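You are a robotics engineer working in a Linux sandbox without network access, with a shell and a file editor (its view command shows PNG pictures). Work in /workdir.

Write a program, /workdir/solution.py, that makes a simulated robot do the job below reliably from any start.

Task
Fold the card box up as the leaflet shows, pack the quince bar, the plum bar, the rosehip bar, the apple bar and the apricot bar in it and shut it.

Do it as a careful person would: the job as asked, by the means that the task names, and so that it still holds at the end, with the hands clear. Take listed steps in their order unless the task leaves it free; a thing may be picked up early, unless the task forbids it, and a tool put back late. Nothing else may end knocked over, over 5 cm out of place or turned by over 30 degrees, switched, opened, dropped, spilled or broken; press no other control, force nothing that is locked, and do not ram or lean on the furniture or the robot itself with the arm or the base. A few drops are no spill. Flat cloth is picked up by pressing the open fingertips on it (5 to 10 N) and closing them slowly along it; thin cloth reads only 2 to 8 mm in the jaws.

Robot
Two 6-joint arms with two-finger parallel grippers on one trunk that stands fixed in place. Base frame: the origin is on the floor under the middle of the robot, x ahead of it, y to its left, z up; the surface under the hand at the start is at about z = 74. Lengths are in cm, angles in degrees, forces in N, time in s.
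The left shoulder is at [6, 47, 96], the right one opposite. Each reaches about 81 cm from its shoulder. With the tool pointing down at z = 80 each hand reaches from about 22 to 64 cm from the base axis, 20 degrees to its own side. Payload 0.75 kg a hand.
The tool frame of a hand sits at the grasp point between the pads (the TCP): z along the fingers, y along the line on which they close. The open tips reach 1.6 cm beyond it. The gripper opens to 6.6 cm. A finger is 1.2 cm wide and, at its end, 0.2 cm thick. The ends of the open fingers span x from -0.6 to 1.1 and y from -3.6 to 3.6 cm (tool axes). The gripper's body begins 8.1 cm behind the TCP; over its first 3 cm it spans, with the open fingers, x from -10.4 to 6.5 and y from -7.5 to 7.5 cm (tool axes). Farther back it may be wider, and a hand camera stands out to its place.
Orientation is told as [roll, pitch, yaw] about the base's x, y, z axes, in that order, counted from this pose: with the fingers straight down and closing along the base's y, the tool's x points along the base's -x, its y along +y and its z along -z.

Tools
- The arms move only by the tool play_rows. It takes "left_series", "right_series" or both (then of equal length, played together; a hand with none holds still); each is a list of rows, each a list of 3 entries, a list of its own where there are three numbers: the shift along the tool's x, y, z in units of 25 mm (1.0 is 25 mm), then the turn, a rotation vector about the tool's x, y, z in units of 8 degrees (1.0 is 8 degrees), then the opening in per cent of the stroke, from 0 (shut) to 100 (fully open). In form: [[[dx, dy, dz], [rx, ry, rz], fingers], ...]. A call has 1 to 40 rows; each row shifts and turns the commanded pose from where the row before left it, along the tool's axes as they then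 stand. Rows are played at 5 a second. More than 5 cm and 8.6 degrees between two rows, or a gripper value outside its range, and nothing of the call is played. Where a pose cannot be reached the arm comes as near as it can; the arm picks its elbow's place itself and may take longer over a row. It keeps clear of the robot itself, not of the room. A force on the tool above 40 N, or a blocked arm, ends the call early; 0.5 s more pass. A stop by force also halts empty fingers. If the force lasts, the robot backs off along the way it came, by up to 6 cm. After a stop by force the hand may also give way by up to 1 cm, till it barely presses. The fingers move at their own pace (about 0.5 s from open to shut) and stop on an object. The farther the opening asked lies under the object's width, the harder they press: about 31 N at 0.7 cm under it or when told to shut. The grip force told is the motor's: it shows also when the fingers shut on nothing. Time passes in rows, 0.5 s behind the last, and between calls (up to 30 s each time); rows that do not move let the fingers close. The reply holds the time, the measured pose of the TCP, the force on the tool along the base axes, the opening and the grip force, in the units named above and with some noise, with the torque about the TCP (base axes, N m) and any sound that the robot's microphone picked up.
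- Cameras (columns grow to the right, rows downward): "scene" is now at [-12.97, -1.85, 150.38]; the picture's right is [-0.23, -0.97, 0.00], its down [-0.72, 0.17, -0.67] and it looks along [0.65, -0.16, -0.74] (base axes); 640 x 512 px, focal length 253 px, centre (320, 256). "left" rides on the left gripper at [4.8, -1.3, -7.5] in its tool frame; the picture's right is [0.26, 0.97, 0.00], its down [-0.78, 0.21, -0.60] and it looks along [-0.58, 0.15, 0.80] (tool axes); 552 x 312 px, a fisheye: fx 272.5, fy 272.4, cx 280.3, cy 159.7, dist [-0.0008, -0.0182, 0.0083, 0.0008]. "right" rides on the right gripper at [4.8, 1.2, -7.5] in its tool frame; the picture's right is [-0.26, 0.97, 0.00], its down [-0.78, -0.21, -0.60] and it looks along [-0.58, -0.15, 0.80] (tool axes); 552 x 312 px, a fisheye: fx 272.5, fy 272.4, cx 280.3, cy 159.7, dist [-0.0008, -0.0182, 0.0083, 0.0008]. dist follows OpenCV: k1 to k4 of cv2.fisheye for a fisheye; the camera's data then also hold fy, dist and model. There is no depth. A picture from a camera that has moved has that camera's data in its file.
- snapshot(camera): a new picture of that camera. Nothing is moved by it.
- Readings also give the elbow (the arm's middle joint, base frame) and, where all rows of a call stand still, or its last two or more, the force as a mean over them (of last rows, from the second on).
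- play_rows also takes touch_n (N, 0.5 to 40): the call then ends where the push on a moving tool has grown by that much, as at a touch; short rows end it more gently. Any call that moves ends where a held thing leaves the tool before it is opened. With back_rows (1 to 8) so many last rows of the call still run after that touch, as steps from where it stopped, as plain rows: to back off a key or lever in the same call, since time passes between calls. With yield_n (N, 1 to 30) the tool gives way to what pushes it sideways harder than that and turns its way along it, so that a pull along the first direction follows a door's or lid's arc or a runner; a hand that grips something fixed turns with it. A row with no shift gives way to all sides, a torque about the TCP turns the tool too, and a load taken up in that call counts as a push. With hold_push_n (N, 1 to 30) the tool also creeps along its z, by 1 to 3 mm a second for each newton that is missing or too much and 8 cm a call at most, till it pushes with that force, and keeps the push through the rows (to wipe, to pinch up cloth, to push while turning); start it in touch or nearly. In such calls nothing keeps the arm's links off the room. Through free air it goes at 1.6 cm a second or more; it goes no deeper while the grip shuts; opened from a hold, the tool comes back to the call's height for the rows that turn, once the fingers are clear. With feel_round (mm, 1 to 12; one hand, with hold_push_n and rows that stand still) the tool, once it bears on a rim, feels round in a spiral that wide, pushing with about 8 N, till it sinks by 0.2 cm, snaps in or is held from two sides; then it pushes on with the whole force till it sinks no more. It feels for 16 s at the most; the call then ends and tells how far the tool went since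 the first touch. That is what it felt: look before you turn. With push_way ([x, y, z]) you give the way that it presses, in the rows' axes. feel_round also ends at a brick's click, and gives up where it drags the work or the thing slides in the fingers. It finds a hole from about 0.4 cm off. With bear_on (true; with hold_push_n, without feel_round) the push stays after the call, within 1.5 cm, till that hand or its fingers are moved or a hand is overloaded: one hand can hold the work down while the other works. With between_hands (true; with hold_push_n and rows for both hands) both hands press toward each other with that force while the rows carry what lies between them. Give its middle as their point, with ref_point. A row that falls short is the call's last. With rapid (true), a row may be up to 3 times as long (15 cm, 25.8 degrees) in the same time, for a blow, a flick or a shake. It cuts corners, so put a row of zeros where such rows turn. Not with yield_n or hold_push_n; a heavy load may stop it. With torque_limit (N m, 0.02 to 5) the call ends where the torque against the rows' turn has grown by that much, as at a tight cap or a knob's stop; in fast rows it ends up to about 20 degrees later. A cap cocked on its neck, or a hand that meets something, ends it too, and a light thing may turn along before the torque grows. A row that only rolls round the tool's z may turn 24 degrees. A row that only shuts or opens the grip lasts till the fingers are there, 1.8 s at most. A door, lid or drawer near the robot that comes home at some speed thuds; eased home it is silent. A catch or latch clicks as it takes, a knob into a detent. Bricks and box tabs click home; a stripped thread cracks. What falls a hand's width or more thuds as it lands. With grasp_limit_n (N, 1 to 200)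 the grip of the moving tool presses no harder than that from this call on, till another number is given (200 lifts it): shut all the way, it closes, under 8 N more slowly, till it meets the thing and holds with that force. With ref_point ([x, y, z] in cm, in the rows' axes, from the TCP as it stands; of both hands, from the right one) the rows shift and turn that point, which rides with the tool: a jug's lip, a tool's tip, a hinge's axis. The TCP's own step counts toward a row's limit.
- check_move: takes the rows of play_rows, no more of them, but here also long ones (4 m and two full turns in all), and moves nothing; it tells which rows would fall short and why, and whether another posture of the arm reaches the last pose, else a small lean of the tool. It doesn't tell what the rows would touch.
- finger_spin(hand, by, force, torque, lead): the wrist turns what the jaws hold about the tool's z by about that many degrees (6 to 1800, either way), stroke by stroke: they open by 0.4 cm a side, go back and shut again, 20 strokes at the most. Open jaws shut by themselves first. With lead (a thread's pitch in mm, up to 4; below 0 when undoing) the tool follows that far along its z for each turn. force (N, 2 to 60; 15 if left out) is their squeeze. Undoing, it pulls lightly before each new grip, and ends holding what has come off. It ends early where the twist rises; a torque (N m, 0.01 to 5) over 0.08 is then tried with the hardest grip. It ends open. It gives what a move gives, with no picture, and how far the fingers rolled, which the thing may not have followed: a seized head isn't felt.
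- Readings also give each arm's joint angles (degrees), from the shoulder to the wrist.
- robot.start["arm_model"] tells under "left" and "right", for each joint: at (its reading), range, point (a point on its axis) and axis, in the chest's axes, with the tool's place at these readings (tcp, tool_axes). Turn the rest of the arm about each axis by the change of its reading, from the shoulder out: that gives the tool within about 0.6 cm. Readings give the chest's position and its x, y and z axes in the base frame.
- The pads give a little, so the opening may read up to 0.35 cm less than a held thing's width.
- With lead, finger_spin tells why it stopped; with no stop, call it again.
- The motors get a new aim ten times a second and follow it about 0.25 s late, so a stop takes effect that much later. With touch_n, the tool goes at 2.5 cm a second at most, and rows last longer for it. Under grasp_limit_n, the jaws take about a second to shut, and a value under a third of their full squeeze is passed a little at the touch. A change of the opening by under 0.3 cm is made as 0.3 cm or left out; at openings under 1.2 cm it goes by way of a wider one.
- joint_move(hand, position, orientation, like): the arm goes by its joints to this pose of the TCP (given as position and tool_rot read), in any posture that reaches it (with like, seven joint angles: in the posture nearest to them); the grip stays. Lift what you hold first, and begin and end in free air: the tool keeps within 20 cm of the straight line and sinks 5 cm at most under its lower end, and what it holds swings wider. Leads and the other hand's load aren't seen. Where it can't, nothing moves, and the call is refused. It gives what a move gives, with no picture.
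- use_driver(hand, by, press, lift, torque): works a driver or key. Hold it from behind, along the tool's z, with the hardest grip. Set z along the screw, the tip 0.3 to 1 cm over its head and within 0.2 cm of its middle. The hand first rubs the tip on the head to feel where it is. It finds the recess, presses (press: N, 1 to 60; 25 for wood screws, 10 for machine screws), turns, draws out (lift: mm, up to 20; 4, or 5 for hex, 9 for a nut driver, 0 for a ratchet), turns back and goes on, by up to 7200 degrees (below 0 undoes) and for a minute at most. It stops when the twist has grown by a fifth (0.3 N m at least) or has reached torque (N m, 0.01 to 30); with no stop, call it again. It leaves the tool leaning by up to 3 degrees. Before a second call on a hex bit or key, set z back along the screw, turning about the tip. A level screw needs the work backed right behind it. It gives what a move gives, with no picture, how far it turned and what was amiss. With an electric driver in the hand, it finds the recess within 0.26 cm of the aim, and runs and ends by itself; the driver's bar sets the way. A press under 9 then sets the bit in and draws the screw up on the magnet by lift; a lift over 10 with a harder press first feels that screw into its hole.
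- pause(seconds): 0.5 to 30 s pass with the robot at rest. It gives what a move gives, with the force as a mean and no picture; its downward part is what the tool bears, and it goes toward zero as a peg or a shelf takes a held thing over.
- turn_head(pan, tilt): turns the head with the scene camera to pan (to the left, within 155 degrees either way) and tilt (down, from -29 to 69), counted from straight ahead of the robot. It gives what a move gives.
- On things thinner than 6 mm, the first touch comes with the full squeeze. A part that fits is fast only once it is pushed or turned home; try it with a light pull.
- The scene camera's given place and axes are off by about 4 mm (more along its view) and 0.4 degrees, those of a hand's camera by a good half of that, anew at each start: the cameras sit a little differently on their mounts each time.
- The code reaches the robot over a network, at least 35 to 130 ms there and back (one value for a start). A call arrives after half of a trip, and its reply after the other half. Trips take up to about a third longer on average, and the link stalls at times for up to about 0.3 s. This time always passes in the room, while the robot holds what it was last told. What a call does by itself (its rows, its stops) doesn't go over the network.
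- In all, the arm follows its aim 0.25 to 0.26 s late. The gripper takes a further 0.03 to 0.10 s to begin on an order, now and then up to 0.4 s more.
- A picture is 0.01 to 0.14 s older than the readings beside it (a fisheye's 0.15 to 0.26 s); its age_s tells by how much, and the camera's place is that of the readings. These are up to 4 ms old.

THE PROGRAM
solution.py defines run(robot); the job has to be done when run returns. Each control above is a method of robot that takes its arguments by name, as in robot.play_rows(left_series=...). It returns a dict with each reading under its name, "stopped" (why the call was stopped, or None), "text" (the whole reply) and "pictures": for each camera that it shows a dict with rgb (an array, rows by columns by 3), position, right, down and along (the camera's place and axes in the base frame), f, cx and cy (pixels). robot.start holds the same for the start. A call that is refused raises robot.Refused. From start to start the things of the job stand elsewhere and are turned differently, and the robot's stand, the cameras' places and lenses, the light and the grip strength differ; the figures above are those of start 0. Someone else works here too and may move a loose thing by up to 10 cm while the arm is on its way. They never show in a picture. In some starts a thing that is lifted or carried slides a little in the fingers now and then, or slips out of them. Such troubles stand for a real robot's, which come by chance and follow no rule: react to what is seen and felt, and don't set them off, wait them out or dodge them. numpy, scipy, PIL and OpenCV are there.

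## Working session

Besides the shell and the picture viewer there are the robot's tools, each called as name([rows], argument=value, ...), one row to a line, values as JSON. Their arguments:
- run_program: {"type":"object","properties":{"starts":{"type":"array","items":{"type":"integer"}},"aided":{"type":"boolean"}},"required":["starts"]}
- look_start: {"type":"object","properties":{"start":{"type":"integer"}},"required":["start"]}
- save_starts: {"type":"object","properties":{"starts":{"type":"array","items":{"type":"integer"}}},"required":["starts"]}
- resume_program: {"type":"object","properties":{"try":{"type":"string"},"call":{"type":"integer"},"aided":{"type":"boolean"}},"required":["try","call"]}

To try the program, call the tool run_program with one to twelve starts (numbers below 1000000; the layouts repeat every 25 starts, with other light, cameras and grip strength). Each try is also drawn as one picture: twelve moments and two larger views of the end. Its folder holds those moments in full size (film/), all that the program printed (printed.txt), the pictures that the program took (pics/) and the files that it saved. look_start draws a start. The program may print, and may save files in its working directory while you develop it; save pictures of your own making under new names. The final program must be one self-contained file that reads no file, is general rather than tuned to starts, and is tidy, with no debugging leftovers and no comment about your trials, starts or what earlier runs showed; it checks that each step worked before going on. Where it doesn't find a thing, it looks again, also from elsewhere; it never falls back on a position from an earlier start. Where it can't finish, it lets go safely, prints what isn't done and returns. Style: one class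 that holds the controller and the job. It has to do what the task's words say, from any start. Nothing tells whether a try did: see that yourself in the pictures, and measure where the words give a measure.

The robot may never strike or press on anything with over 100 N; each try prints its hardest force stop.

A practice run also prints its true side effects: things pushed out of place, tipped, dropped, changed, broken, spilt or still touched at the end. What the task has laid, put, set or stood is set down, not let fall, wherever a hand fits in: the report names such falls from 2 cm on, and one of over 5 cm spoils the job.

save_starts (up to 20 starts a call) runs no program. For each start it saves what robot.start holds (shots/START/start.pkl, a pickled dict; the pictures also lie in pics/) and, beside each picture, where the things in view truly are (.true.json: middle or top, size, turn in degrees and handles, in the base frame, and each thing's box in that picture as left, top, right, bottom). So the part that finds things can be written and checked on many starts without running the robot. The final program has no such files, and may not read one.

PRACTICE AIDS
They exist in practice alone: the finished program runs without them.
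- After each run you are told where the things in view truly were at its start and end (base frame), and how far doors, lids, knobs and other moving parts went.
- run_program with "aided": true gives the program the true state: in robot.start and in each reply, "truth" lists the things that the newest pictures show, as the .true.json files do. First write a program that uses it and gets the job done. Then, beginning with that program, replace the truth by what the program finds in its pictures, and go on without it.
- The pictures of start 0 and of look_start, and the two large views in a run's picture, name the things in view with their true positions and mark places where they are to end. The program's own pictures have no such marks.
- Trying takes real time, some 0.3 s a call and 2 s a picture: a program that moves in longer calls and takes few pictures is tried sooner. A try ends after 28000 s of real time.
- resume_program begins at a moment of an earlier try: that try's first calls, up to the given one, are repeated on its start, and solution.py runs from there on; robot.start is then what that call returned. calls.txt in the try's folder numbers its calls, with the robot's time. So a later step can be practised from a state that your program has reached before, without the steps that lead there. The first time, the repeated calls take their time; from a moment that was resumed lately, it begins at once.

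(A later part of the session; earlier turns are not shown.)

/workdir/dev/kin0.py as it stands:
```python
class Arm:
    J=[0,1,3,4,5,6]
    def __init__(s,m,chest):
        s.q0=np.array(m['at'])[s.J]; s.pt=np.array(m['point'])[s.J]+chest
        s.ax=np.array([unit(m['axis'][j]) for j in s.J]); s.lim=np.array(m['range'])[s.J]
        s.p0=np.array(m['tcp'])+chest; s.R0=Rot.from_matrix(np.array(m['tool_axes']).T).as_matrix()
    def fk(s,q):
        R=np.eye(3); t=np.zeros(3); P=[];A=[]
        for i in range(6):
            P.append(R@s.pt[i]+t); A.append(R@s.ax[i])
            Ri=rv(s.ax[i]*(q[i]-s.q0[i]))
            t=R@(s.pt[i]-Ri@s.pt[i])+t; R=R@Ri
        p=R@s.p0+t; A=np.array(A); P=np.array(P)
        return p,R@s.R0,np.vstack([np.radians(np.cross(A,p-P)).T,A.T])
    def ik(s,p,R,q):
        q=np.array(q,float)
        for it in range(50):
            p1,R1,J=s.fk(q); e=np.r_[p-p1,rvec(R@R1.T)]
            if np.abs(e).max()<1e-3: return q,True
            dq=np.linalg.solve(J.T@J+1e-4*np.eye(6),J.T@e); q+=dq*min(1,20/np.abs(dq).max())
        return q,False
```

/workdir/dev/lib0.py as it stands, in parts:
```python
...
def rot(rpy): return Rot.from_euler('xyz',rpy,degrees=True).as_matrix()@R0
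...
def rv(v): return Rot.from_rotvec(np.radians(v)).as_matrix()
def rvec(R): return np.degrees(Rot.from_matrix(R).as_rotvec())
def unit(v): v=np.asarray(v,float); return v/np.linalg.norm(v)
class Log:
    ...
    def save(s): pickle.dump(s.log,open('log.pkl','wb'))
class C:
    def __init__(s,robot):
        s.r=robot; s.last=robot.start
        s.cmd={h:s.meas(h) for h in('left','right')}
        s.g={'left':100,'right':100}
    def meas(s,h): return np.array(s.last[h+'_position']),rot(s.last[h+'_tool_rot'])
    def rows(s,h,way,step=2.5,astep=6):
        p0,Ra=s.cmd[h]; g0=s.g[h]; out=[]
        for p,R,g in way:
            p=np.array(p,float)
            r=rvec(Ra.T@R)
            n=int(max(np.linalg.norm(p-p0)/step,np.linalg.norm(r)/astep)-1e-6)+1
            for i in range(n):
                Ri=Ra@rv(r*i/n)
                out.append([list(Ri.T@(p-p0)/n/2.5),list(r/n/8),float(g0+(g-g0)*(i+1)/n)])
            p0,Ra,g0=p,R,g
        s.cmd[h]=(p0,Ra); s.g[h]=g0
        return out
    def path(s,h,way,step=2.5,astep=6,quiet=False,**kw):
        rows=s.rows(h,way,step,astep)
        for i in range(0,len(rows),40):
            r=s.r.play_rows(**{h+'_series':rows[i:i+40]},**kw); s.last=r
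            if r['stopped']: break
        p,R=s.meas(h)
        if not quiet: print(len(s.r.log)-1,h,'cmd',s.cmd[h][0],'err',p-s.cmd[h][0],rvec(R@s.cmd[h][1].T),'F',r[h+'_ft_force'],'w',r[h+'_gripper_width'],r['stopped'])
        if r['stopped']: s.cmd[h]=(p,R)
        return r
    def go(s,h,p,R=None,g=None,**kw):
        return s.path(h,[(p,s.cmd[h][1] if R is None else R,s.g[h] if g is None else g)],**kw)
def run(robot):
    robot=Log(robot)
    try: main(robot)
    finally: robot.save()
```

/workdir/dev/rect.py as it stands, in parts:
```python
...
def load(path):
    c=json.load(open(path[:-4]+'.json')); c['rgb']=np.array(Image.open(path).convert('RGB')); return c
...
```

View /tmp/a.png

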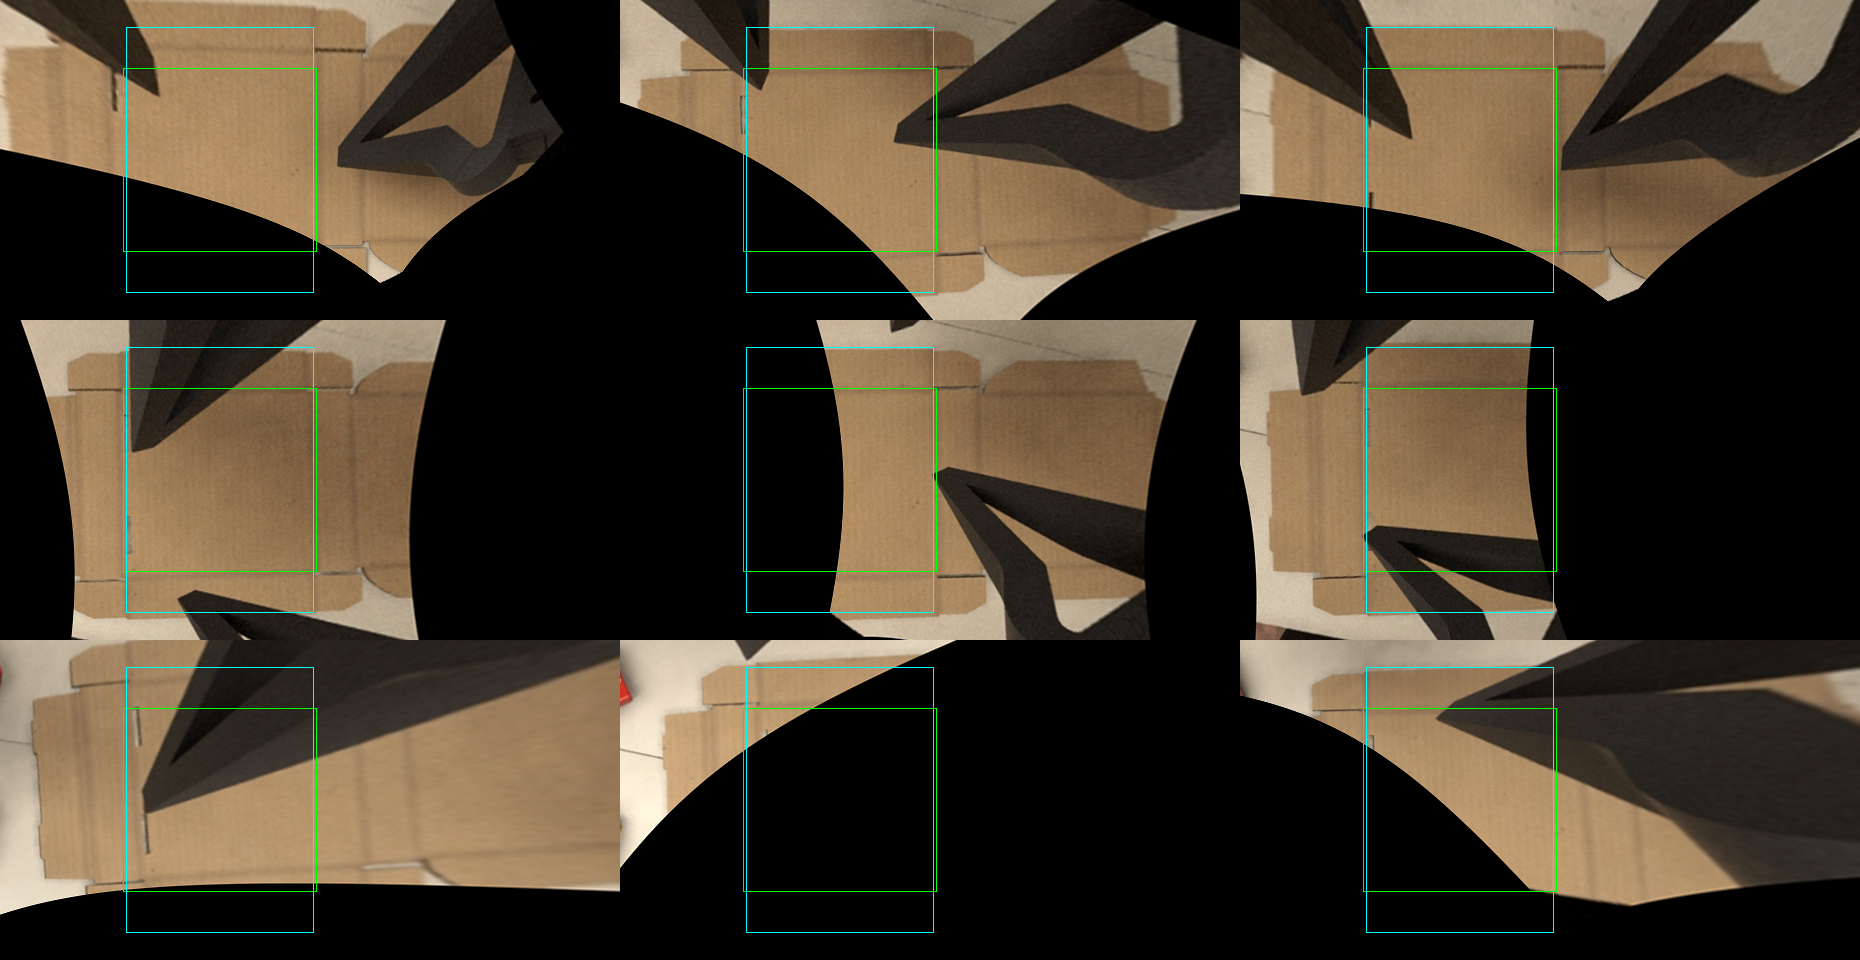

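```bash
cd /workdir && cat > dev/lib1.py <<'EOF'
UP=np.array([0,0,1.])
SHORT={'card box right front ear':'RF','card box right side':'R','card box front wall':'F','card box wall top':'T','card box inner wall':'I','card box right back ear':'RB','card box back wall':'B','card box left front ear':'LF','card box left side':'L','card box left back ear':'LB','card box right lid wing':'RW','card box left lid wing':'LW','card box lid':'Lid','card box lid flap':'Fl'}
def tstr(r):
    t={x['name']:x for x in r.get('truth') or []}
    o=''
    if 'card box' in t: b=t['card box']; o='box %s y%.0f t%s '%(b['centre'],(b['yaw']%360-180),b['tilt'])
    return o+' '.join('%s=%.0f'%(v,t[k]['now']) for k,v in SHORT.items() if k in t and abs(t[k]['now'])>0.6)
class Hand:
    DRAG=np.array([0.28,0.65,0.65,0.15,0.2,0.28]); BIAS=np.array([0,0.2,0.1,0,0,0])
    def __init__(s,name,st):
        s.name=name; s.arm=Arm(st['arm_model'][name],np.array([0,0,96.]))
        s.q=s.arm.q0.copy(); s.way=np.zeros(6); s.g=100.
        s.p,s.R=s.arm.fk(s.q)[:2]; s.cp,s.cR=s.p,s.R
    def dense(s,way,step,astep):
        p0,Ra,g0=s.p,s.R,s.g; out=[]
        for p,R,g in way:
            p=np.array(p,float); r=rvec(Ra.T@R)
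            n=int(max(np.linalg.norm(p-p0)/step,np.linalg.norm(r)/astep)-1e-6)+1
            for i in range(1,n+1): out.append((p0+(p-p0)*i/n,Ra@rv(r*i/n),g0+(g-g0)*i/n))
            p0,Ra,g0=p,R,g
        return out
    def rows(s,poses):
        out=[]
        for p,R,g in poses:
            q,ok=s.arm.ik(p,R,s.q)
            if not ok or np.any(q<s.arm.lim[:,0]) or np.any(q>s.arm.lim[:,1]): raise RuntimeError('unreachable %s %s %s'%(s.name,p,q))
            s.way=np.clip(s.way+(q-s.q)/0.06,-1,1)
            cp,cR,_=s.arm.fk(q+s.way*s.DRAG-s.BIAS)
            out.append([list(s.cR.T@(cp-s.cp)/2.5),list(rvec(s.cR.T@cR)/8),float(np.clip(g,0,100))])
            s.q,s.p,s.R,s.g,s.cp,s.cR=q,p,R,g,cp,cR
        return out
class C:
    def __init__(s,robot):
        s.r=robot; s.last=robot.start
        s.h={h:Hand(h,robot.start) for h in('left','right')}
    def meas(s,h): return np.array(s.last[h+'_position']),rot(s.last[h+'_tool_rot'])
    def play(s,ways,step=2.5,astep=6,tag='',**kw):
        ds={h:s.h[h].dense(w,step,astep) for h,w in ways.items()}
        n=max(len(d) for d in ds.values())
        rows={h:s.h[h].rows(d+[d[-1]]*(n-len(d))) for h,d in ds.items()}
        for i in range(0,n,40):
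            r=s.r.play_rows(**{h+'_series':rows[h][i:i+40] for h in rows},**kw); s.last=r
            if r['stopped']: break
        o=''
        for h in ways:
            p,R=s.meas(h); H=s.h[h]
            o+=' %s e%s F%s'%(h[0],np.round(p-H.p,1),np.round(r[h+'_ft_force']).astype(int))
            if r['stopped']: H.p=H.cp=p; H.R=H.cR=R; H.q=H.arm.ik(p,R,H.q)[0]
        ex=[l for l in r['text'].split('\n') if not l.startswith(('left','chest','head','right','clock'))]
        if tag is not None or ex: print(len(s.r.log)-1,tag,o,tstr(r),*ex)
        return r
    def go(s,h,p=None,R=None,g=None,**kw):
        H=s.h[h]
        return s.play({h:[(H.p if p is None else p,H.R if R is None else R,H.g if g is None else g)]},**kw)
    def snap(s,cam):
        r=s.r.snapshot(camera=cam); return r['pictures'][cam]
    def truth(s,name='card box'):
        return [x for x in s.last['truth'] if x['name']==name][0]
    def frame(s):
        b=s.truth(); s.O=np.array(b['centre'][:2]+[74.]); s.B=rv([0,0,b['yaw']-180])
    def W(s,u,v,z=0): return s.O+s.B@np.array([u,v,z],float)
def tool(z,y):
    z=unit(z); y=unit(np.array(y,float)-z*np.dot(y,z)); return np.c_[np.cross(y,z),y,z]
sd=lambda a:np.sin(np.radians(a)); cd=lambda a:np.cos(np.radians(a))
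EOF
python3 - <<'EOF'
s=open('/workdir/dev/lib0.py').read()
i=s.index('class C:'); j=s.index('def run(robot)')
open('/workdir/dev/base.py','w').write(s[:i]+s[j:]+open('/workdir/dev/kin0.py').read()+open('/workdir/dev/lib1.py').read())
EOF
cat > dev/e3.py <<'EOF'
def main(robot):
    c=C(robot); c.frame(); W=c.W; B=c.B
    c.go('right',[32,-22,92],rot([0,0,0]))
    RL=B@tool([0,-sd(35),-cd(35)],[0,1,0])
    c.go('left',W(2,6,8)-1.6*RL[:,2],RL,0)
    c.snap('scene')
    c.go('left',W(2,6,1)-1.6*RL[:,2],step=1)
    c.go('left',W(2,6,-0.8)-1.6*RL[:,2],step=0.4)
    th=35
    RR=B@tool([sd(th),0,-cd(th)],[1,0,0])
    tip=RR@np.array([0.25,-3.4,1.6])
    v=-4
    c.go('right',W(-15.5,v,6)-tip,RR,100)
    c.go('right',W(-15.5,v,1)-tip,step=1); c.snap('right')
    for z in (0.5,0,-0.3,-0.6): c.go('right',W(-15.5,v,z)-tip,step=0.4,tag='z%s'%z)
    c.snap('right')
    for u in (-14.5,-14,-13.5,-13,-12.5,-12):
        c.go('right',W(u,v,-0.4)-tip,step=0.3,tag='u%s'%u)
        if u in(-13.5,-12.5): c.snap('right')
    for u,z in ((-12,0.1),(-12,0.6),(-11.8,1.2),(-11,2),(-10,2.6),(-9.3,2.8)):
        c.go('right',W(u,v,z)-tip,step=0.3,tag='u%s z%s'%(u,z))
    c.snap('right');c.snap('scene')
    c.go('right',W(-14,v,2.8)-tip,step=0.5,tag='back')
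    c.go('right',tag='wait')
    for u in (-8.5,-7.5,-6.8):
        c.go('right',W(u,v,2.4)-tip,step=0.5,tag='u%s'%u)
        c.go('right',W(-14,v,2.4)-tip,step=0.5,tag='back')
    for i in range(3): print(tstr(robot.pause(seconds=5)))
    c.snap('right');c.snap('scene')
EOF
cat dev/base.py dev/e3.py > solution.py
```

```text
(no output)
```

run_program(starts=[13], aided=true)

```text
start 13: the program crashed; ended at 10 s after 5 calls; force stops 0; side effects: lt box is still touched; picture: runs/007_start13/film.png
truly, at the start (base frame, cm): card box middle [39.9, -11.9, 74.1], turned -167.0 degrees; quince bar middle [30.2, 12.1, 74.9], turned -94.0 degrees; card box inside top [40.0, -12.0, 74.3], turned -167.0 degrees; plum bar middle [52.4, 24.4, 74.9], turned -158.0 degrees; rosehip bar middle [45.9, 14.6, 74.9], turned -54.0 degrees; apple bar middle [32.7, 23.3, 74.9], turned -172.0 degrees; apricot bar middle [59.1, -1.7, 74.9], turned -130.0 degrees; card box right front ear middle [26.3, -2.9, 74.1], turned to 0.0 degrees (shut 90.0, open 0.0); card box front wall middle [37.2, -0.5, 74.1], turned to -0.0 degrees (shut 90.0, open 0.0); card box wall top middle [36.7, 1.9, 74.1], turned to 0.0 degrees (shut 90.0, open 0.0); card box right side middle [29.0, -14.5, 74.1], turned to 0.0 degrees (shut 90.0, open 0.0); card box inner wall middle [36.1, 4.1, 74.1], turned to 0.0 degrees (shut 90.0, open 0.0); card box left front ear middle [48.1, 2.3, 74.1], turned to 0.0 degrees (shut 90.0, open 0.0); card box right back ear middle [31.7, -25.8, 74.1], turned to 0.0 degrees (shut 90.0, open 0.0); card box left side middle [50.8, -9.3, 74.1], turned to 0.0 degrees (shut 90.0, open 0.0); card box back wall middle [42.6, -23.3, 74.1], turned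 to -0.0 degrees (shut 90.0, open 0.0)
truly, at the end (base frame, cm): card box middle [40.3, -12.6, 74.1], turned -167.0 degrees; quince bar middle [30.2, 12.1, 74.9], turned -94.0 degrees; card box inside top [40.4, -12.8, 74.3], turned -167.0 degrees; plum bar middle [52.4, 24.4, 74.9], turned -158.0 degrees; rosehip bar middle [45.9, 14.6, 74.9], turned -54.0 degrees; apple bar middle [32.7, 23.3, 74.9], turned -172.0 degrees; apricot bar middle [59.1, -1.7, 74.9], turned -130.0 degrees; card box front wall middle [37.6, -1.2, 74.2], turned to 0.0 degrees (shut 90.0, open 0.0); card box wall top middle [37.1, 1.1, 74.2], turned to -0.0 degrees (shut 90.0, open 0.0); card box inner wall middle [36.5, 3.4, 74.2], turned to -0.0 degrees (shut 90.0, open 0.0); card box left side middle [51.2, -10.0, 74.2], turned to 0.0 degrees (shut 90.0, open 0.0); card box right front ear middle [26.7, -3.6, 74.2], turned to 0.0 degrees (shut 90.0, open 0.0); card box right side middle [29.4, -15.2, 74.2], turned to 0.0 degrees (shut 90.0, open 0.0); card box back wall middle [43.0, -24.0, 74.1], turned to -0.0 degrees (shut 90.0, open 0.0); card box right back ear middle [32.1, -26.5, 74.2], turned to 0.0 degrees (shut 90.0, open 0.0); card box left back ear middle [53.9, -21.4, 74.2], turned to 0.0 degrees (shut 90.0, open 0.0)
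truly, parts that move: card box right front ear turns from 90 (shut) to 0 (open) degrees: 0 at the start, 0 to 0 on the way, 0 at the end; card box front wall turns from 90 (shut) to 0 (open) degrees: -0 at the start, -0 to -0 on the way, 0 at the end; card box wall top turns from 90 (shut) to 0 (open) degrees: 0 at the start, 0 to 0 on the way, -0 at the end; card box right side turns from 90 (shut) to 0 (open) degrees: 0 at the start, 0 to 0 on the way, 0 at the end; card box inner wall turns from 90 (shut) to 0 (open) degrees: 0 at the start, 0 to 0 on the way, -0 at the end; card box left front ear turns from 90 (shut) to 0 (open) degrees: 0 at the start, 0 to 0 on the way, 0 at the end; card box right back ear turns from 90 (shut) to 0 (open) degrees: 0 at the start, 0 to 0 on the way, 0 at the end; card box left side turns from 90 (shut) to 0 (open) degrees: 0 at the start, 0 to 0 on the way, 0 at the end
1   r e[-0.1  0.1  0.2] F[7 8 0] box [39.9, -11.9, 74.1] y13 t0 
2   l e[ 0.2  0.1 -0.1] F[-8 11  3] box [39.9, -11.9, 74.1] y13 t0 
4   l e[ 0.2 -0.1 -0.1] F[-8  9  4] box [39.9, -11.9, 74.1] y13 t0 
5   l e[ 0.7 -0.8  1.5] F[-8  9 14] box [40.3, -12.6, 74.1] y13 t0 
Traceback (most recent call last):
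  File "solution.py", line 23, in run
    try: main(robot)
         ~~~~^^^^^^^
  File "solution.py", line 122, in main
    c.go('right',W(-15.5,v,6)-tip,RR,100)
    ~~~~^^^^^^^^^^^^^^^^^^^^^^^^^^^^^^^^^
  File "solution.py", line 99, in go
    return s.play({h:[(H.p if p is None else p,H.R if R is None else R,H.g if g is None else g)]},**kw)
           ~~~~~~^^^^^^^^^^^^^^^^^^^^^^^^^^^^^^^^^^^^^^^^^^^^^^^^^^^^^^^^^^^^^^^^^^^^^^^^^^^^^^^^^^^^^^
  File "solution.py", line 85, in play
    rows={h:s.h[h].rows(d+[d[-1]]*(n-len(d))) for h,d in ds.items()}
            ~~~~~~~~~~~^^^^^^^^^^^^^^^^^^^^^^
  File "solution.py", line 71, in rows
    if not ok or np.any(q<s.arm.lim[:,0]) or np.any(q>s.arm.lim[:,1]): raise RuntimeError('unreachable %s %s %s'%(s.name,p,q))
                                                                       ^^^^^^^^^^^^^^^^^^^^^^^^^^^^^^^^^^^^^^^^^^^^^^^^^^^^^^^
RuntimeError: unreachable right [ 28.21 -19.52  84.51] [ 62.54   5.39 136.51 -55.59  25.23 176.51]
```

```bash
cd /workdir && cat > dev/dry.py <<'EOF'
"""Dry run of solution.py with an ideal robot and a frozen truth: catches reach errors and typos."""
import sys,pickle,json,runpy,os,io,contextlib,traceback,numpy as np
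from scipy.spatial.transform import Rotation as Rot
R0=np.diag([-1.,1,-1])
class Fake:
    class Refused(Exception): pass
    def __init__(s,n):
        s.start=pickle.load(open(f'/workdir/shots/{n}/start.pkl','rb'))
        t={}
        for c in ('scene','left','right'):
            for x in json.load(open(f'/workdir/shots/{n}/pics/000_{c}.true.json'))['things']: t[x['name']]=x
        s.start['truth']=list(t.values()); s.st={k:v for k,v in s.start.items() if k!='pictures'}; s.n=0
    def play_rows(s,**kw):
        for h in('left','right'):
            p=np.array(s.st[h+'_position']);R=Rot.from_euler('xyz',s.st[h+'_tool_rot'],degrees=True).as_matrix()@R0
            assert len(kw.get(h+'_series',[]))<=40
            for r in kw.get(h+'_series',[]):
                assert np.linalg.norm(r[0])<=2 and np.linalg.norm(r[1])<=8.6/8+1e-6,r
                p=p+R@np.array(r[0])*2.5; R=R@Rot.from_rotvec(np.radians(np.array(r[1])*8)).as_matrix()
            s.st[h+'_position']=list(p); s.st[h+'_tool_rot']=list(Rot.from_matrix(R@R0).as_euler('xyz',degrees=True))
        return dict(s.st)
    def pause(s,**k): return dict(s.st)
    def turn_head(s,**k): return dict(s.st)
    def snapshot(s,camera): return dict(s.st,pictures=s.start['pictures'])
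os.makedirs('/tmp/dry',exist_ok=True); os.chdir('/tmp/dry')
b=io.StringIO()
try:
    with contextlib.redirect_stdout(b): runpy.run_path('/workdir/solution.py')['run'](Fake(int(sys.argv[1])))
    print('dry ok',len(b.getvalue().split('\n')),'lines')
except Exception:
    print(b.getvalue()[-200:]); t=traceback.format_exc().split('\n'); print('\n'.join(l for l in t if 'solution.py' in l or 'Error' in l))
EOF
sed -i 's/RR=B@tool(\[sd(th),0,-cd(th)\],\[1,0,0\])/RR=B@tool([sd(th),0,-cd(th)],[-1,0,0])/; s/tip=RR@np.array(\[0.25,-3.4,1.6\])/tip=RR@np.array([0.25,3.4,1.6])/; s/W(2,6,-0.8)/W(2,6,-0.3)/; s/    v=-4/    c.frame(); v=-6/; s/W(2,6,/W(2,8,/g' dev/e3.py; cat dev/base.py dev/e3.py > solution.py; python3 dev/dry.py 13
```

```text
dry ok 34 lines
```

run_program(starts=[13], aided=true)

```text
start 13: the program ran to its end; ended at 72 s after 42 calls; force stops 0; side effects: lt box is still touched; picture: runs/008_start13/film.png
truly, at the start (base frame, cm): card box middle [39.9, -11.9, 74.1], turned -167.0 degrees; quince bar middle [30.2, 12.1, 74.9], turned -94.0 degrees; card box inside top [40.0, -12.0, 74.3], turned -167.0 degrees; plum bar middle [52.4, 24.4, 74.9], turned -158.0 degrees; rosehip bar middle [45.9, 14.6, 74.9], turned -54.0 degrees; apple bar middle [32.7, 23.3, 74.9], turned -172.0 degrees; apricot bar middle [59.1, -1.7, 74.9], turned -130.0 degrees; card box right front ear middle [26.3, -2.9, 74.1], turned to 0.0 degrees (shut 90.0, open 0.0); card box front wall middle [37.2, -0.5, 74.1], turned to -0.0 degrees (shut 90.0, open 0.0); card box wall top middle [36.7, 1.9, 74.1], turned to 0.0 degrees (shut 90.0, open 0.0); card box right side middle [29.0, -14.5, 74.1], turned to 0.0 degrees (shut 90.0, open 0.0);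 card box inner wall middle [36.1, 4.1, 74.1], turned to 0.0 degrees (shut 90.0, open 0.0); card box left front ear middle [48.1, 2.3, 74.1], turned to 0.0 degrees (shut 90.0, open 0.0); card box right back ear middle [31.7, -25.8, 74.1], turned to 0.0 degrees (shut 90.0, open 0.0); card box left side middle [50.8, -9.3, 74.1], turned to 0.0 degrees (shut 90.0, open 0.0); card box back wall middle [42.6, -23.3, 74.1], turned to -0.0 degrees (shut 90.0, open 0.0)
truly, at the end (base frame, cm): card box middle [40.2, -12.5, 74.1], turned -167.0 degrees; quince bar middle [30.2, 12.1, 74.9], turned -94.0 degrees; card box inside top [40.3, -12.7, 74.3], turned -167.0 degrees; plum bar middle [52.4, 24.4, 74.9], turned -158.0 degrees; rosehip bar middle [45.9, 14.6, 74.9], turned -54.0 degrees; apple bar middle [32.7, 23.3, 74.9], turned -172.0 degrees; apricot bar middle [59.1, -1.7, 74.9], turned -130.0 degrees; card box front wall middle [37.5, -1.1, 74.2], turned to 0.0 degrees (shut 90.0, open 0.0); card box wall top middle [37.0, 1.2, 74.2], turned to -0.0 degrees (shut 90.0, open 0.0); card box inner wall middle [36.4, 3.5, 74.2], turned to -0.0 degrees (shut 90.0, open 0.0); card box left front ear middle [48.4, 1.6, 74.2], turned to 0.0 degrees (shut 90.0, open 0.0); card box right side middle [29.3, -15.1, 74.2], turned to 0.0 degrees (shut 90.0, open 0.0); card box right front ear middle [26.6, -3.5, 74.2], turned to 0.0 degrees (shut 90.0, open 0.0); card box right back ear middle [32.0, -26.4, 74.2], turned to 0.0 degrees (shut 90.0, open 0.0); card box left side middle [51.1, -9.9, 74.2], turned to 0.0 degrees (shut 90.0, open 0.0); card box back wall middle [42.9, -23.9, 74.1], turned to -0.0 degrees (shut 90.0, open 0.0)
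truly, parts that move: card box right front ear turns from 90 (shut) to 0 (open) degrees: 0 at the start, 0 to 0 on the way, 0 at the end; card box front wall turns from 90 (shut) to 0 (open) degrees: -0 at the start, -0 to -0 on the way, 0 at the end; card box wall top turns from 90 (shut) to 0 (open) degrees: 0 at the start, 0 to 0 on the way, -0 at the end; card box right side turns from 90 (shut) to 0 (open) degrees: 0 at the start, 0 to 0 on the way, 0 at the end; card box inner wall turns from 90 (shut) to 0 (open) degrees: 0 at the start, 0 to 0 on the way, -0 at the end; card box left front ear turns from 90 (shut) to 0 (open) degrees: 0 at the start, 0 to 0 on the way, 0 at the end; card box right back ear turns from 90 (shut) to 0 (open) degrees: 0 at the start, 0 to 0 on the way, 0 at the end; card box left side turns from 90 (shut) to 0 (open) degrees: 0 at the start, 0 to 0 on the way, 0 at the end
1   r e[-0.1  0.   0.2] F[7 8 0] box [39.9, -11.9, 74.1] y13 t0 
2   l e[ 0.   0.1 -0. ] F[-8 10  3] box [39.9, -11.9, 74.1] y13 t0 
4   l e[ 0.2 -0.1  0.1] F[-6  8  5] box [39.9, -11.9, 74.1] y13 t0 
5   l e[ 0.4 -0.5  1. ] F[-8  9 11] box [40.1, -12.3, 74.1] y13 t0 
6   r e[-0.   0.1  0.1] F[2 1 4] box [40.2, -12.3, 74.1] y13 t0 
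7   r e[-0.   0.1  3.8] F[2 2 4] box [40.2, -12.4, 74.1] y13 t0 
9 z0.5  r e[0.  0.2 4.1] F[2 0 4] box [40.2, -12.4, 74.1] y13 t0 
10 z0  r e[0.  0.2 4.6] F[2 0 5] box [40.2, -12.4, 74.1] y13 t0 
11 z-0.3  r e[0.  0.2 4.9] F[2 1 4] box [40.2, -12.4, 74.1] y13 t0 
12 z-0.6  r e[0.  0.1 5.2] F[1 1 4] box [40.2, -12.4, 74.1] y13 t0 
14 u-14.5  r e[-0.4 -0.4  4.8] F[-4 -6  2] box [40.2, -12.4, 74.1] y13 t0 
15 u-14  r e[-0.4 -0.4  4.8] F[-5 -6  3] box [40.2, -12.4, 74.1] y13 t0 
16 u-13.5  r e[-0.4 -0.4  4.9] F[-5 -6  3] box [40.2, -12.4, 74.1] y13 t0 
18 u-13  r e[-0.4 -0.3  4.8] F[-5 -7  2] box [40.2, -12.4, 74.1] y13 t0 
19 u-12.5  r e[-0.5 -0.3  4.8] F[-4 -7  2] box [40.2, -12.4, 74.1] y13 t0 
21 u-12  r e[-0.5 -0.3  4.9] F[-6 -6  2] box [40.2, -12.4, 74.1] y13 t0 
22 u-12 z0.1  r e[-0.4 -0.4  4.9] F[ 3  5 -7] box [40.2, -12.4, 74.1] y13 t0 
23 u-12 z0.6  r e[-0.6 -0.5  4.7] F[ 3  6 -7] box [40.2, -12.4, 74.1] y13 t0 
24 u-11.8 z1.2  r e[-0.3 -0.1  4.9] F[-1 -1 -6] box [40.2, -12.4, 74.1] y13 t0 
25 u-11 z2  r e[-0.3 -0.1  4.9] F[-2 -1 -6] box [40.2, -12.5, 74.1] y13 t0 
26 u-10 z2.6  r e[-0.3 -0.2  4.9] F[-1 -1 -6] box [40.2, -12.5, 74.1] y13 t0 
27 u-9.3 z2.8  r e[-0.4 -0.4  4.8] F[-6 -6  3] box [40.2, -12.5, 74.1] y13 t0 
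30 back  r e[-0.3 -0.4  5.1] F[ 6  6 -4] box [40.2, -12.5, 74.1] y13 t0 
31 wait  r e[-0.3 -0.5  5.1] F[ 6  8 -5] box [40.2, -12.5, 74.1] y13 t0 
32 u-8.5  r e[-0.4 -0.4  4.8] F[-6 -8  2] box [40.2, -12.5, 74.1] y13 t0 
33 back  r e[-0.3 -0.5  5.1] F[ 5  7 -4] box [40.2, -12.5, 74.1] y13 t0 
34 u-7.5  r e[-0.5 -0.4  4.8] F[-6 -7  2] box [40.2, -12.5, 74.1] y13 t0 
35 back  r e[-0.4 -0.4  5.1] F[ 6  8 -4] box [40.2, -12.5, 74.1] y13 t0 
36 u-6.8  r e[-0.5 -0.3  4.8] F[-7 -6  2] box [40.2, -12.5, 74.1] y13 t0 
37 back  r e[-0.3 -0.3  5. ] F[ 5  8 -3] box [40.2, -12.5, 74.1] y13 t0 
box [40.2, -12.5, 74.1] y13 t0 
box [40.2, -12.5, 74.1] y13 t0 
box [40.2, -12.5, 74.1] y13 t0
```

```bash
cd /workdir && ls dev runs && cat > dev/e4.py <<'EOF'
def chk(c,ways):
    kw={}
    for h,w in ways.items():
        H=c.h[h]; p0,R0_=H.cp,H.cR; rows=[]
        for p,R in w:
            rows.append([list(R0_.T@(np.array(p)-p0)/2.5),list(rvec(R0_.T@R)/8),100]); p0,R0_=np.array(p),R
        kw[h+'_series']=rows
    r=c.r.check_move(**kw); return r
def main(robot):
    c=C(robot); c.frame(); W=c.W; B=c.B
    c.go('left',[30,35,100])
    c.go('right',[36,-22,88],rot([0,0,0]))
    th=35
    RR=B@tool([sd(th),0,-cd(th)],[-1,0,0]); tip=RR@np.array([0.25,3.4,1.6])
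    r=chk(c,{'right':[(W(-15.5,-6,8)-tip,RR),(W(-15.5,-6,0)-tip,RR)]})
    print({k:v for k,v in r.items() if k!='truth'})
    for name,R in (('down0',rot([0,0,0])),('down90',rot([0,0,90])),('down-90',rot([0,0,-90])),('down180',rot([0,0,180]))):
        way=[([40,-15,90],rot([0,0,0 if name!='down180' else 90])),([40,-15,88],R),([40,-15,75.6],R),([15,-15,75.6],R)]
        print(name,chk(c,{'right':way})['text'])
    for R in (rot([0,0,0]),rot([35,0,0])):
        way=[([40,-15,88],R),([40,-15,75.6],R),([40,35,75.6],R)]
        print(chk(c,{'right':way})['text'])
    r=robot.joint_move(hand='right',position=[40,-10,85],orientation=[20,0,30]); print(r['text'])
EOF
cat dev/base.py dev/e4.py > solution.py
```

```text
dev:
base.py
dry.py
e1.py
e2.py
e3.py
kin0.py
lib0.py
lib1.py
rect.py

runs:
003_start0
004_start0
005_start13
006_start13
006_start17
007_start13
008_start13
```

run_program(starts=[13], aided=true)

```text
start 13: the program ran to its end; ended at 7 s after 10 calls; force stops 0; side effects: none; picture: runs/009_start13/film.png
truly, at the start (base frame, cm): card box middle [39.9, -11.9, 74.1], turned -167.0 degrees; quince bar middle [30.2, 12.1, 74.9], turned -94.0 degrees; card box inside top [40.0, -12.0, 74.3], turned -167.0 degrees; plum bar middle [52.4, 24.4, 74.9], turned -158.0 degrees; rosehip bar middle [45.9, 14.6, 74.9], turned -54.0 degrees; apple bar middle [32.7, 23.3, 74.9], turned -172.0 degrees; apricot bar middle [59.1, -1.7, 74.9], turned -130.0 degrees; card box right front ear middle [26.3, -2.9, 74.1], turned to 0.0 degrees (shut 90.0, open 0.0); card box front wall middle [37.2, -0.5, 74.1], turned to -0.0 degrees (shut 90.0, open 0.0); card box wall top middle [36.7, 1.9, 74.1], turned to 0.0 degrees (shut 90.0,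 open 0.0); card box right side middle [29.0, -14.5, 74.1], turned to 0.0 degrees (shut 90.0, open 0.0); card box inner wall middle [36.1, 4.1, 74.1], turned to 0.0 degrees (shut 90.0, open 0.0); card box left front ear middle [48.1, 2.3, 74.1], turned to 0.0 degrees (shut 90.0, open 0.0); card box right back ear middle [31.7, -25.8, 74.1], turned to 0.0 degrees (shut 90.0, open 0.0); card box left side middle [50.8, -9.3, 74.1], turned to 0.0 degrees (shut 90.0, open 0.0); card box back wall middle [42.6, -23.3, 74.1], turned to -0.0 degrees (shut 90.0, open 0.0)
truly, at the end (base frame, cm): card box middle [39.9, -11.9, 74.1], turned -167.0 degrees; quince bar middle [30.2, 12.1, 74.9], turned -94.0 degrees; card box inside top [40.0, -12.0, 74.3], turned -167.0 degrees; plum bar middle [52.4, 24.4, 74.9], turned -158.0 degrees; rosehip bar middle [45.9, 14.6, 74.9], turned -54.0 degrees; apple bar middle [32.7, 23.3, 74.9], turned -172.0 degrees; apricot bar middle [59.1, -1.7, 74.9], turned -130.0 degrees; card box front wall middle [37.2, -0.5, 74.1], turned to -0.0 degrees (shut 90.0, open 0.0); card box right side middle [29.0, -14.5, 74.1], turned to 0.0 degrees (shut 90.0, open 0.0); card box left side middle [50.8, -9.3, 74.1], turned to 0.0 degrees (shut 90.0, open 0.0); card box wall top middle [36.7, 1.9, 74.1], turned to 0.0 degrees (shut 90.0, open 0.0); card box back wall middle [42.6, -23.3, 74.1], turned to -0.0 degrees (shut 90.0, open 0.0); card box inner wall middle [36.1, 4.1, 74.1], turned to 0.0 degrees (shut 90.0, open 0.0); card box right front ear middle [26.3, -2.9, 74.1], turned to 0.0 degrees (shut 90.0, open 0.0); card box left front ear middle [48.1, 2.3, 74.1], turned to 0.0 degrees (shut 90.0, open 0.0); card box right back ear middle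 [31.7, -25.8, 74.1], turned to 0.0 degrees (shut 90.0, open 0.0)
truly, parts that move: card box right front ear turns from 90 (shut) to 0 (open) degrees: 0 at the start, 0 to 0 on the way, 0 at the end; card box front wall turns from 90 (shut) to 0 (open) degrees: -0 at the start, -0 to -0 on the way, -0 at the end; card box wall top turns from 90 (shut) to 0 (open) degrees: 0 at the start, 0 to 0 on the way, 0 at the end; card box right side turns from 90 (shut) to 0 (open) degrees: 0 at the start, 0 to 0 on the way, 0 at the end; card box inner wall turns from 90 (shut) to 0 (open) degrees: 0 at the start, 0 to 0 on the way, 0 at the end; card box left front ear turns from 90 (shut) to 0 (open) degrees: 0 at the start, 0 to 0 on the way, 0 at the end; card box right back ear turns from 90 (shut) to 0 (open) degrees: 0 at the start, 0 to 0 on the way, 0 at the end; card box left side turns from 90 (shut) to 0 (open) degrees: 0 at the start, 0 to 0 on the way, 0 at the end
1   l e[-0.1 -0.   0.2] F[ 7 -4  2] box [39.9, -11.9, 74.1] y13 t0 
2   r e[-0.1  0.1 -0.1] F[1 2 5] box [39.9, -11.9, 74.1] y13 t0 
{'stopped': None, 'text': "right hand would fall short: row 2 (row 2: the arm would meet the robot's body; short by 4.1 cm and 0.0 degrees; no clear posture reaches the last pose from here; it does with the tool turned by [-3.0, 15.0, 0.0] degrees about the base axes)", 'right hand would fall short': "row 2 (row 2: the arm would meet the robot's body; short by 4.1 cm and 0.0 degrees; no clear posture reaches the last pose from here; it does with the tool turned by [-3.0, 15.0, 0.0] degrees about the base axes)", 'pictures': {}}
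down0 right hand would fall short: row 4 (row 4: the arm would meet the robot's body; short by 8.2 cm and 0.0 degrees; no clear posture reaches the last pose from here)
down90 right hand would fall short: row 4 (row 4: the arm would meet the robot's body; short by 9.3 cm and 0.0 degrees; no clear posture reaches the last pose from here)
down-90 right hand would fall short: row 4 (row 4: the arm would meet the robot's body; short by 9.8 cm and 0.0 degrees; no clear posture reaches the last pose from here)
down180 right hand would fall short: row 4 (row 4: the arm would meet the robot's body; short by 5.2 cm and 0.0 degrees; no clear posture reaches the last pose from here)
right hand would fall short: row 3 (row 3: joint 2 at its end (1 is at the shoulder); short by 32.7 cm and 0.0 degrees; no clear posture reaches the last pose from here)
right hand would fall short: row 3 (row 3: joint 2 at its end (1 is at the shoulder); short by 22.2 cm and 0.0 degrees; no clear posture reaches the last pose from here)
clock: 6.8
left_position: [29.89, 35.04, 100.1]
left_tool_rot: [0.3, 0.7, -0.1]
left_ft_force: [6.3, -4.5, 1.3]
left_ft_torque: [0.03, 0.09, 0.1]
left_gripper_width: 6.6
left_finger_force: 0.0
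left_joint angles: [26.5, -15.5, 0.0, 117.9, 0.1, 78.4, 26.4]
left_elbow: [3.9, 48.0, 126.49]
right_position: [39.5, -10.53, 84.09]
right_tool_rot: [19.3, 1.3, 29.6]
right_ft_force: [-12.0, -7.9, 1.4]
right_ft_torque: [-0.04, -0.1, -0.1]
right_gripper_width: 6.6
right_finger_force: 0.0
right_joint angles: [39.8, 34.7, 0.0, 83.8, 22.1, 61.2, -0.4]
right_elbow: [22.89, -32.89, 117.32]
chest position: [0.0, 0.01, 96.01]
chest axes: [[1.0, 0.0, 0.0], [0.0, 1.0, 0.0], [0.0, 0.0, 1.0]]
head pan, tilt: [2.0, 46.8]
```

```bash
cd /workdir && python3 - <<'EOF'
s=open('dev/e3.py').read()
s=s.replace("RL=B@tool([0,-sd(35),-cd(35)],[0,1,0])","RL=tool([0.55*sd(45),-0.83*sd(45),-cd(45)],[0,1,0])")
s=s.replace("c.go('right',[32,-22,92],rot([0,0,0]))","c.go('right',[34,-26,92],rot([0,0,0]))")
open('dev/e3.py','w').write(s)
EOF
cat dev/base.py dev/e3.py > solution.py; python3 dev/dry.py 6
```

```text
dry ok 34 lines
```

run_program(starts=[6], aided=true)

```text
start 6: the program ran to its end; ended at 71 s after 42 calls; force stops 0; side effects: lt box is still touched; picture: runs/010_start6/film.png
truly, at the start (base frame, cm): card box middle [45.7, -14.3, 74.1], turned 165.0 degrees; quince bar middle [50.3, 14.4, 74.9], turned 70.0 degrees; card box inside top [45.6, -14.4, 74.3], turned 165.0 degrees; plum bar middle [60.4, 19.0, 74.9], turned 74.0 degrees; rosehip bar middle [29.9, 17.6, 74.9], turned 21.0 degrees; apple bar middle [42.2, 38.0, 74.9], turned 73.0 degrees; apricot bar middle [38.0, 12.3, 74.9], turned -17.0 degrees; card box right side middle [34.8, -11.4, 74.1], turned to 0.0 degrees (shut 90.0, open 0.0); card box right front ear middle [37.9, 0.1, 74.1], turned to 0.0 degrees (shut 90.0, open 0.0); card box front wall middle [48.7, -2.9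, 74.1], turned to -0.0 degrees (shut 90.0, open 0.0); card box wall top middle [49.3, -0.6, 74.1], turned to 0.0 degrees (shut 90.0, open 0.0); card box right back ear middle [31.9, -22.7, 74.1], turned to 0.0 degrees (shut 90.0, open 0.0); card box inner wall middle [49.9, 1.6, 74.1], turned to 0.0 degrees (shut 90.0, open 0.0); card box back wall middle [42.7, -25.6, 74.1], turned to -0.0 degrees (shut 90.0, open 0.0); card box left side middle [56.5, -17.2, 74.1], turned to 0.0 degrees (shut 90.0, open 0.0); card box left front ear middle [59.6, -5.7, 74.1], turned to 0.0 degrees (shut 90.0, open 0.0)
truly, at the end (base frame, cm): card box middle [46.3, -15.1, 74.1], turned 164.0 degrees; quince bar middle [50.3, 14.4, 74.9], turned 70.0 degrees; card box inside top [46.2, -15.2, 74.3], turned 164.0 degrees; plum bar middle [60.4, 19.0, 74.9], turned 74.0 degrees; rosehip bar middle [29.9, 17.6, 74.9], turned 21.0 degrees; apple bar middle [42.2, 38.0, 74.9], turned 73.0 degrees; apricot bar middle [38.0, 12.3, 74.9], turned -17.0 degrees; card box front wall middle [49.5, -3.8, 74.2], turned to 0.0 degrees (shut 90.0, open 0.0); card box wall top middle [50.1, -1.5, 74.2], turned to -0.0 degrees (shut 90.0, open 0.0); card box right side middle [35.5, -12.0, 74.1], turned to -0.0 degrees (shut 90.0, open 0.0); card box inner wall middle [50.7, 0.8, 74.2], turned to -0.0 degrees (shut 90.0, open 0.0); card box right back ear middle [32.3, -23.3, 74.2], turned to 0.0 degrees (shut 90.0, open 0.0); card box left front ear middle [60.3, -6.7, 74.2], turned to 0.0 degrees (shut 90.0, open 0.0); card box right front ear middle [38.7, -0.6, 74.2], turned to 0.0 degrees (shut 90.0, open 0.0); card box left side middle [57.1, -18.1, 74.2], turned to 0.0 degrees (shut 90.0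, open 0.0); card box back wall middle [43.1, -26.4, 74.1], turned to -0.0 degrees (shut 90.0, open 0.0)
truly, parts that move: card box right side turns from 90 (shut) to 0 (open) degrees: 0 at the start, 0 to 0 on the way, -0 at the end; card box right front ear turns from 90 (shut) to 0 (open) degrees: 0 at the start, 0 to 0 on the way, 0 at the end; card box front wall turns from 90 (shut) to 0 (open) degrees: -0 at the start, -0 to -0 on the way, 0 at the end; card box wall top turns from 90 (shut) to 0 (open) degrees: 0 at the start, 0 to 0 on the way, -0 at the end; card box right back ear turns from 90 (shut) to 0 (open) degrees: 0 at the start, 0 to 0 on the way, 0 at the end; card box inner wall turns from 90 (shut) to 0 (open) degrees: 0 at the start, 0 to 0 on the way, -0 at the end; card box back wall turns from 90 (shut) to 0 (open) degrees: -0 at the start, -0 to -0 on the way, -0 at the end; card box left side turns from 90 (shut) to 0 (open) degrees: 0 at the start, 0 to 0 on the way, 0 at the end
1   r e[0.1 0.  0.1] F[8 7 0] box [45.7, -14.3, 74.1] y-15 t0 
2   l e[ 0.1  0.2 -0.2] F[-10  11   3] box [45.7, -14.3, 74.1] y-15 t0 
4   l e[ 0.3 -0.1  0.4] F[-10  10   8] box [45.8, -14.4, 74.1] y-15 t0 
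5   l e[ 0.8 -0.6  1.7] F[-9 10 14] box [46.2, -14.9, 74.2] y-16 t0 
6   r e[ 0.1 -0.   0.1] F[2 2 4] box [46.2, -15.0, 74.1] y-16 t0 
7   r e[ 0.1 -0.1  0.2] F[-2 -5  4] box [46.2, -15.0, 74.1] y-16 t0 
9 z0.5  r e[0.2 0.2 0.3] F[-2 -7  4] box [46.2, -15.0, 74.1] y-16 t0 
10 z0  r e[0.3 0.3 0.3] F[-2 -6  5] box [46.2, -15.0, 74.1] y-16 t0 
11 z-0.3  r e[0.3 0.3 0.3] F[-3 -8  5] box [46.2, -15.0, 74.1] y-16 t0 
12 z-0.6  r e[0.3 0.3 0.3] F[-3 -8  7] box [46.2, -15.0, 74.1] y-16 t0 
14 u-14.5  r e[0.3 0.3 0.4] F[-2 -2 -6] box [46.2, -15.0, 74.1] y-16 t0 
15 u-14  r e[0.2 0.5 0.4] F[-3 -3  2] box [46.2, -15.0, 74.1] y-16 t0 
16 u-13.5  r e[0.  0.6 0.4] F[-6 -5  5] box [46.2, -15.0, 74.1] y-16 t0 
18 u-13  r e[0.1 0.6 0.4] F[-4 -7  5] box [46.2, -15.0, 74.1] y-16 t0 
19 u-12.5  r e[0.1 0.6 0.4] F[-6 -6  5] box [46.2, -15.0, 74.1] y-16 t0 
21 u-12  r e[0.1 0.5 0.4] F[-6 -6  5] box [46.2, -15.0, 74.1] y-16 t0 
22 u-12 z0.1  r e[0.3 0.3 0.4] F[ 4  8 -8] box [46.3, -15.0, 74.1] y-16 t0 
23 u-12 z0.6  r e[ 0.1 -0.   0.2] F[ 4  7 -8] box [46.3, -15.0, 74.1] y-16 t0 
24 u-11.8 z1.2  r e[ 0.  -0.1  0.1] F[ 0  1 -7] box [46.3, -15.0, 74.1] y-16 t0 
25 u-11 z2  r e[0.2 0.2 0.4] F[-2 -1 -6] box [46.3, -15.0, 74.1] y-16 t0 
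26 u-10 z2.6  r e[0.1 0.3 0.3] F[-1 -1 -7] box [46.3, -15.0, 74.1] y-16 t0 
27 u-9.3 z2.8  r e[0.2 0.3 0.4] F[-2 -2 -6] box [46.3, -15.0, 74.1] y-16 t0 
30 back  r e[ 0.2 -0.1  0.3] F[ 5  8 -6] box [46.3, -15.0, 74.1] y-16 t0 
31 wait  r e[ 0.2 -0.1  0.3] F[ 5  8 -6] box [46.3, -15.0, 74.1] y-16 t0 
32 u-8.5  r e[0.2 0.2 0.3] F[-7 -7  3] box [46.3, -15.0, 74.1] y-16 t0 
33 back  r e[ 0.2 -0.1  0.3] F[ 7  8 -7] box [46.3, -15.0, 74.1] y-16 t0 
34 u-7.5  r e[0.1 0.3 0.3] F[-7 -6  4] box [46.3, -15.0, 74.1] y-16 t0 
35 back  r e[ 0.2 -0.1  0.2] F[ 4  7 -6] box [46.3, -15.1, 74.1] y-16 t0 
36 u-6.8  r e[0.2 0.2 0.3] F[-7 -7  4] box [46.3, -15.1, 74.1] y-16 t0 
37 back  r e[ 0.3 -0.2  0.2] F[ 5  7 -6] box [46.3, -15.1, 74.1] y-16 t0 
box [46.3, -15.1, 74.1] y-16 t0 
box [46.3, -15.1, 74.1] y-16 t0 
box [46.3, -15.1, 74.1] y-16 t0
```

```bash
cd /workdir && cat > dev/sheet.py <<'EOF'
import sys,glob,os
from PIL import Image,ImageDraw
run=sys.argv[1]; pat=sys.argv[2] if len(sys.argv)>2 else ''
fs=sorted(glob.glob(f'/workdir/runs/{run}*/pics/*{pat}*.png'))
fs=[f for f in fs if not os.path.basename(f).startswith('000')]
if len(sys.argv)>3: fs=eval('fs['+sys.argv[3]+']') if ':' in sys.argv[3] else [fs[i] for i in eval('['+sys.argv[3]+']')]
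nc=3 if len(fs)>4 else 2
W=Image.new('RGB',(552*nc,312*((len(fs)+nc-1)//nc)))
for i,f in enumerate(fs):
    im=Image.open(f).convert('RGB')
    if 'scene' in f: im=im.crop((180,120,180+345,120+195)).resize((552,312),Image.LANCZOS)
    else: im=im.rotate(180)
    ImageDraw.Draw(im).text((250,2),os.path.basename(f),fill=(0,255,0))
    W.paste(im,((i%nc)*552,(i//nc)*312))
W.save('/tmp/a.png'); print(len(fs))
EOF
python3 dev/sheet.py 010 '' 1:7
```

```text
6
```

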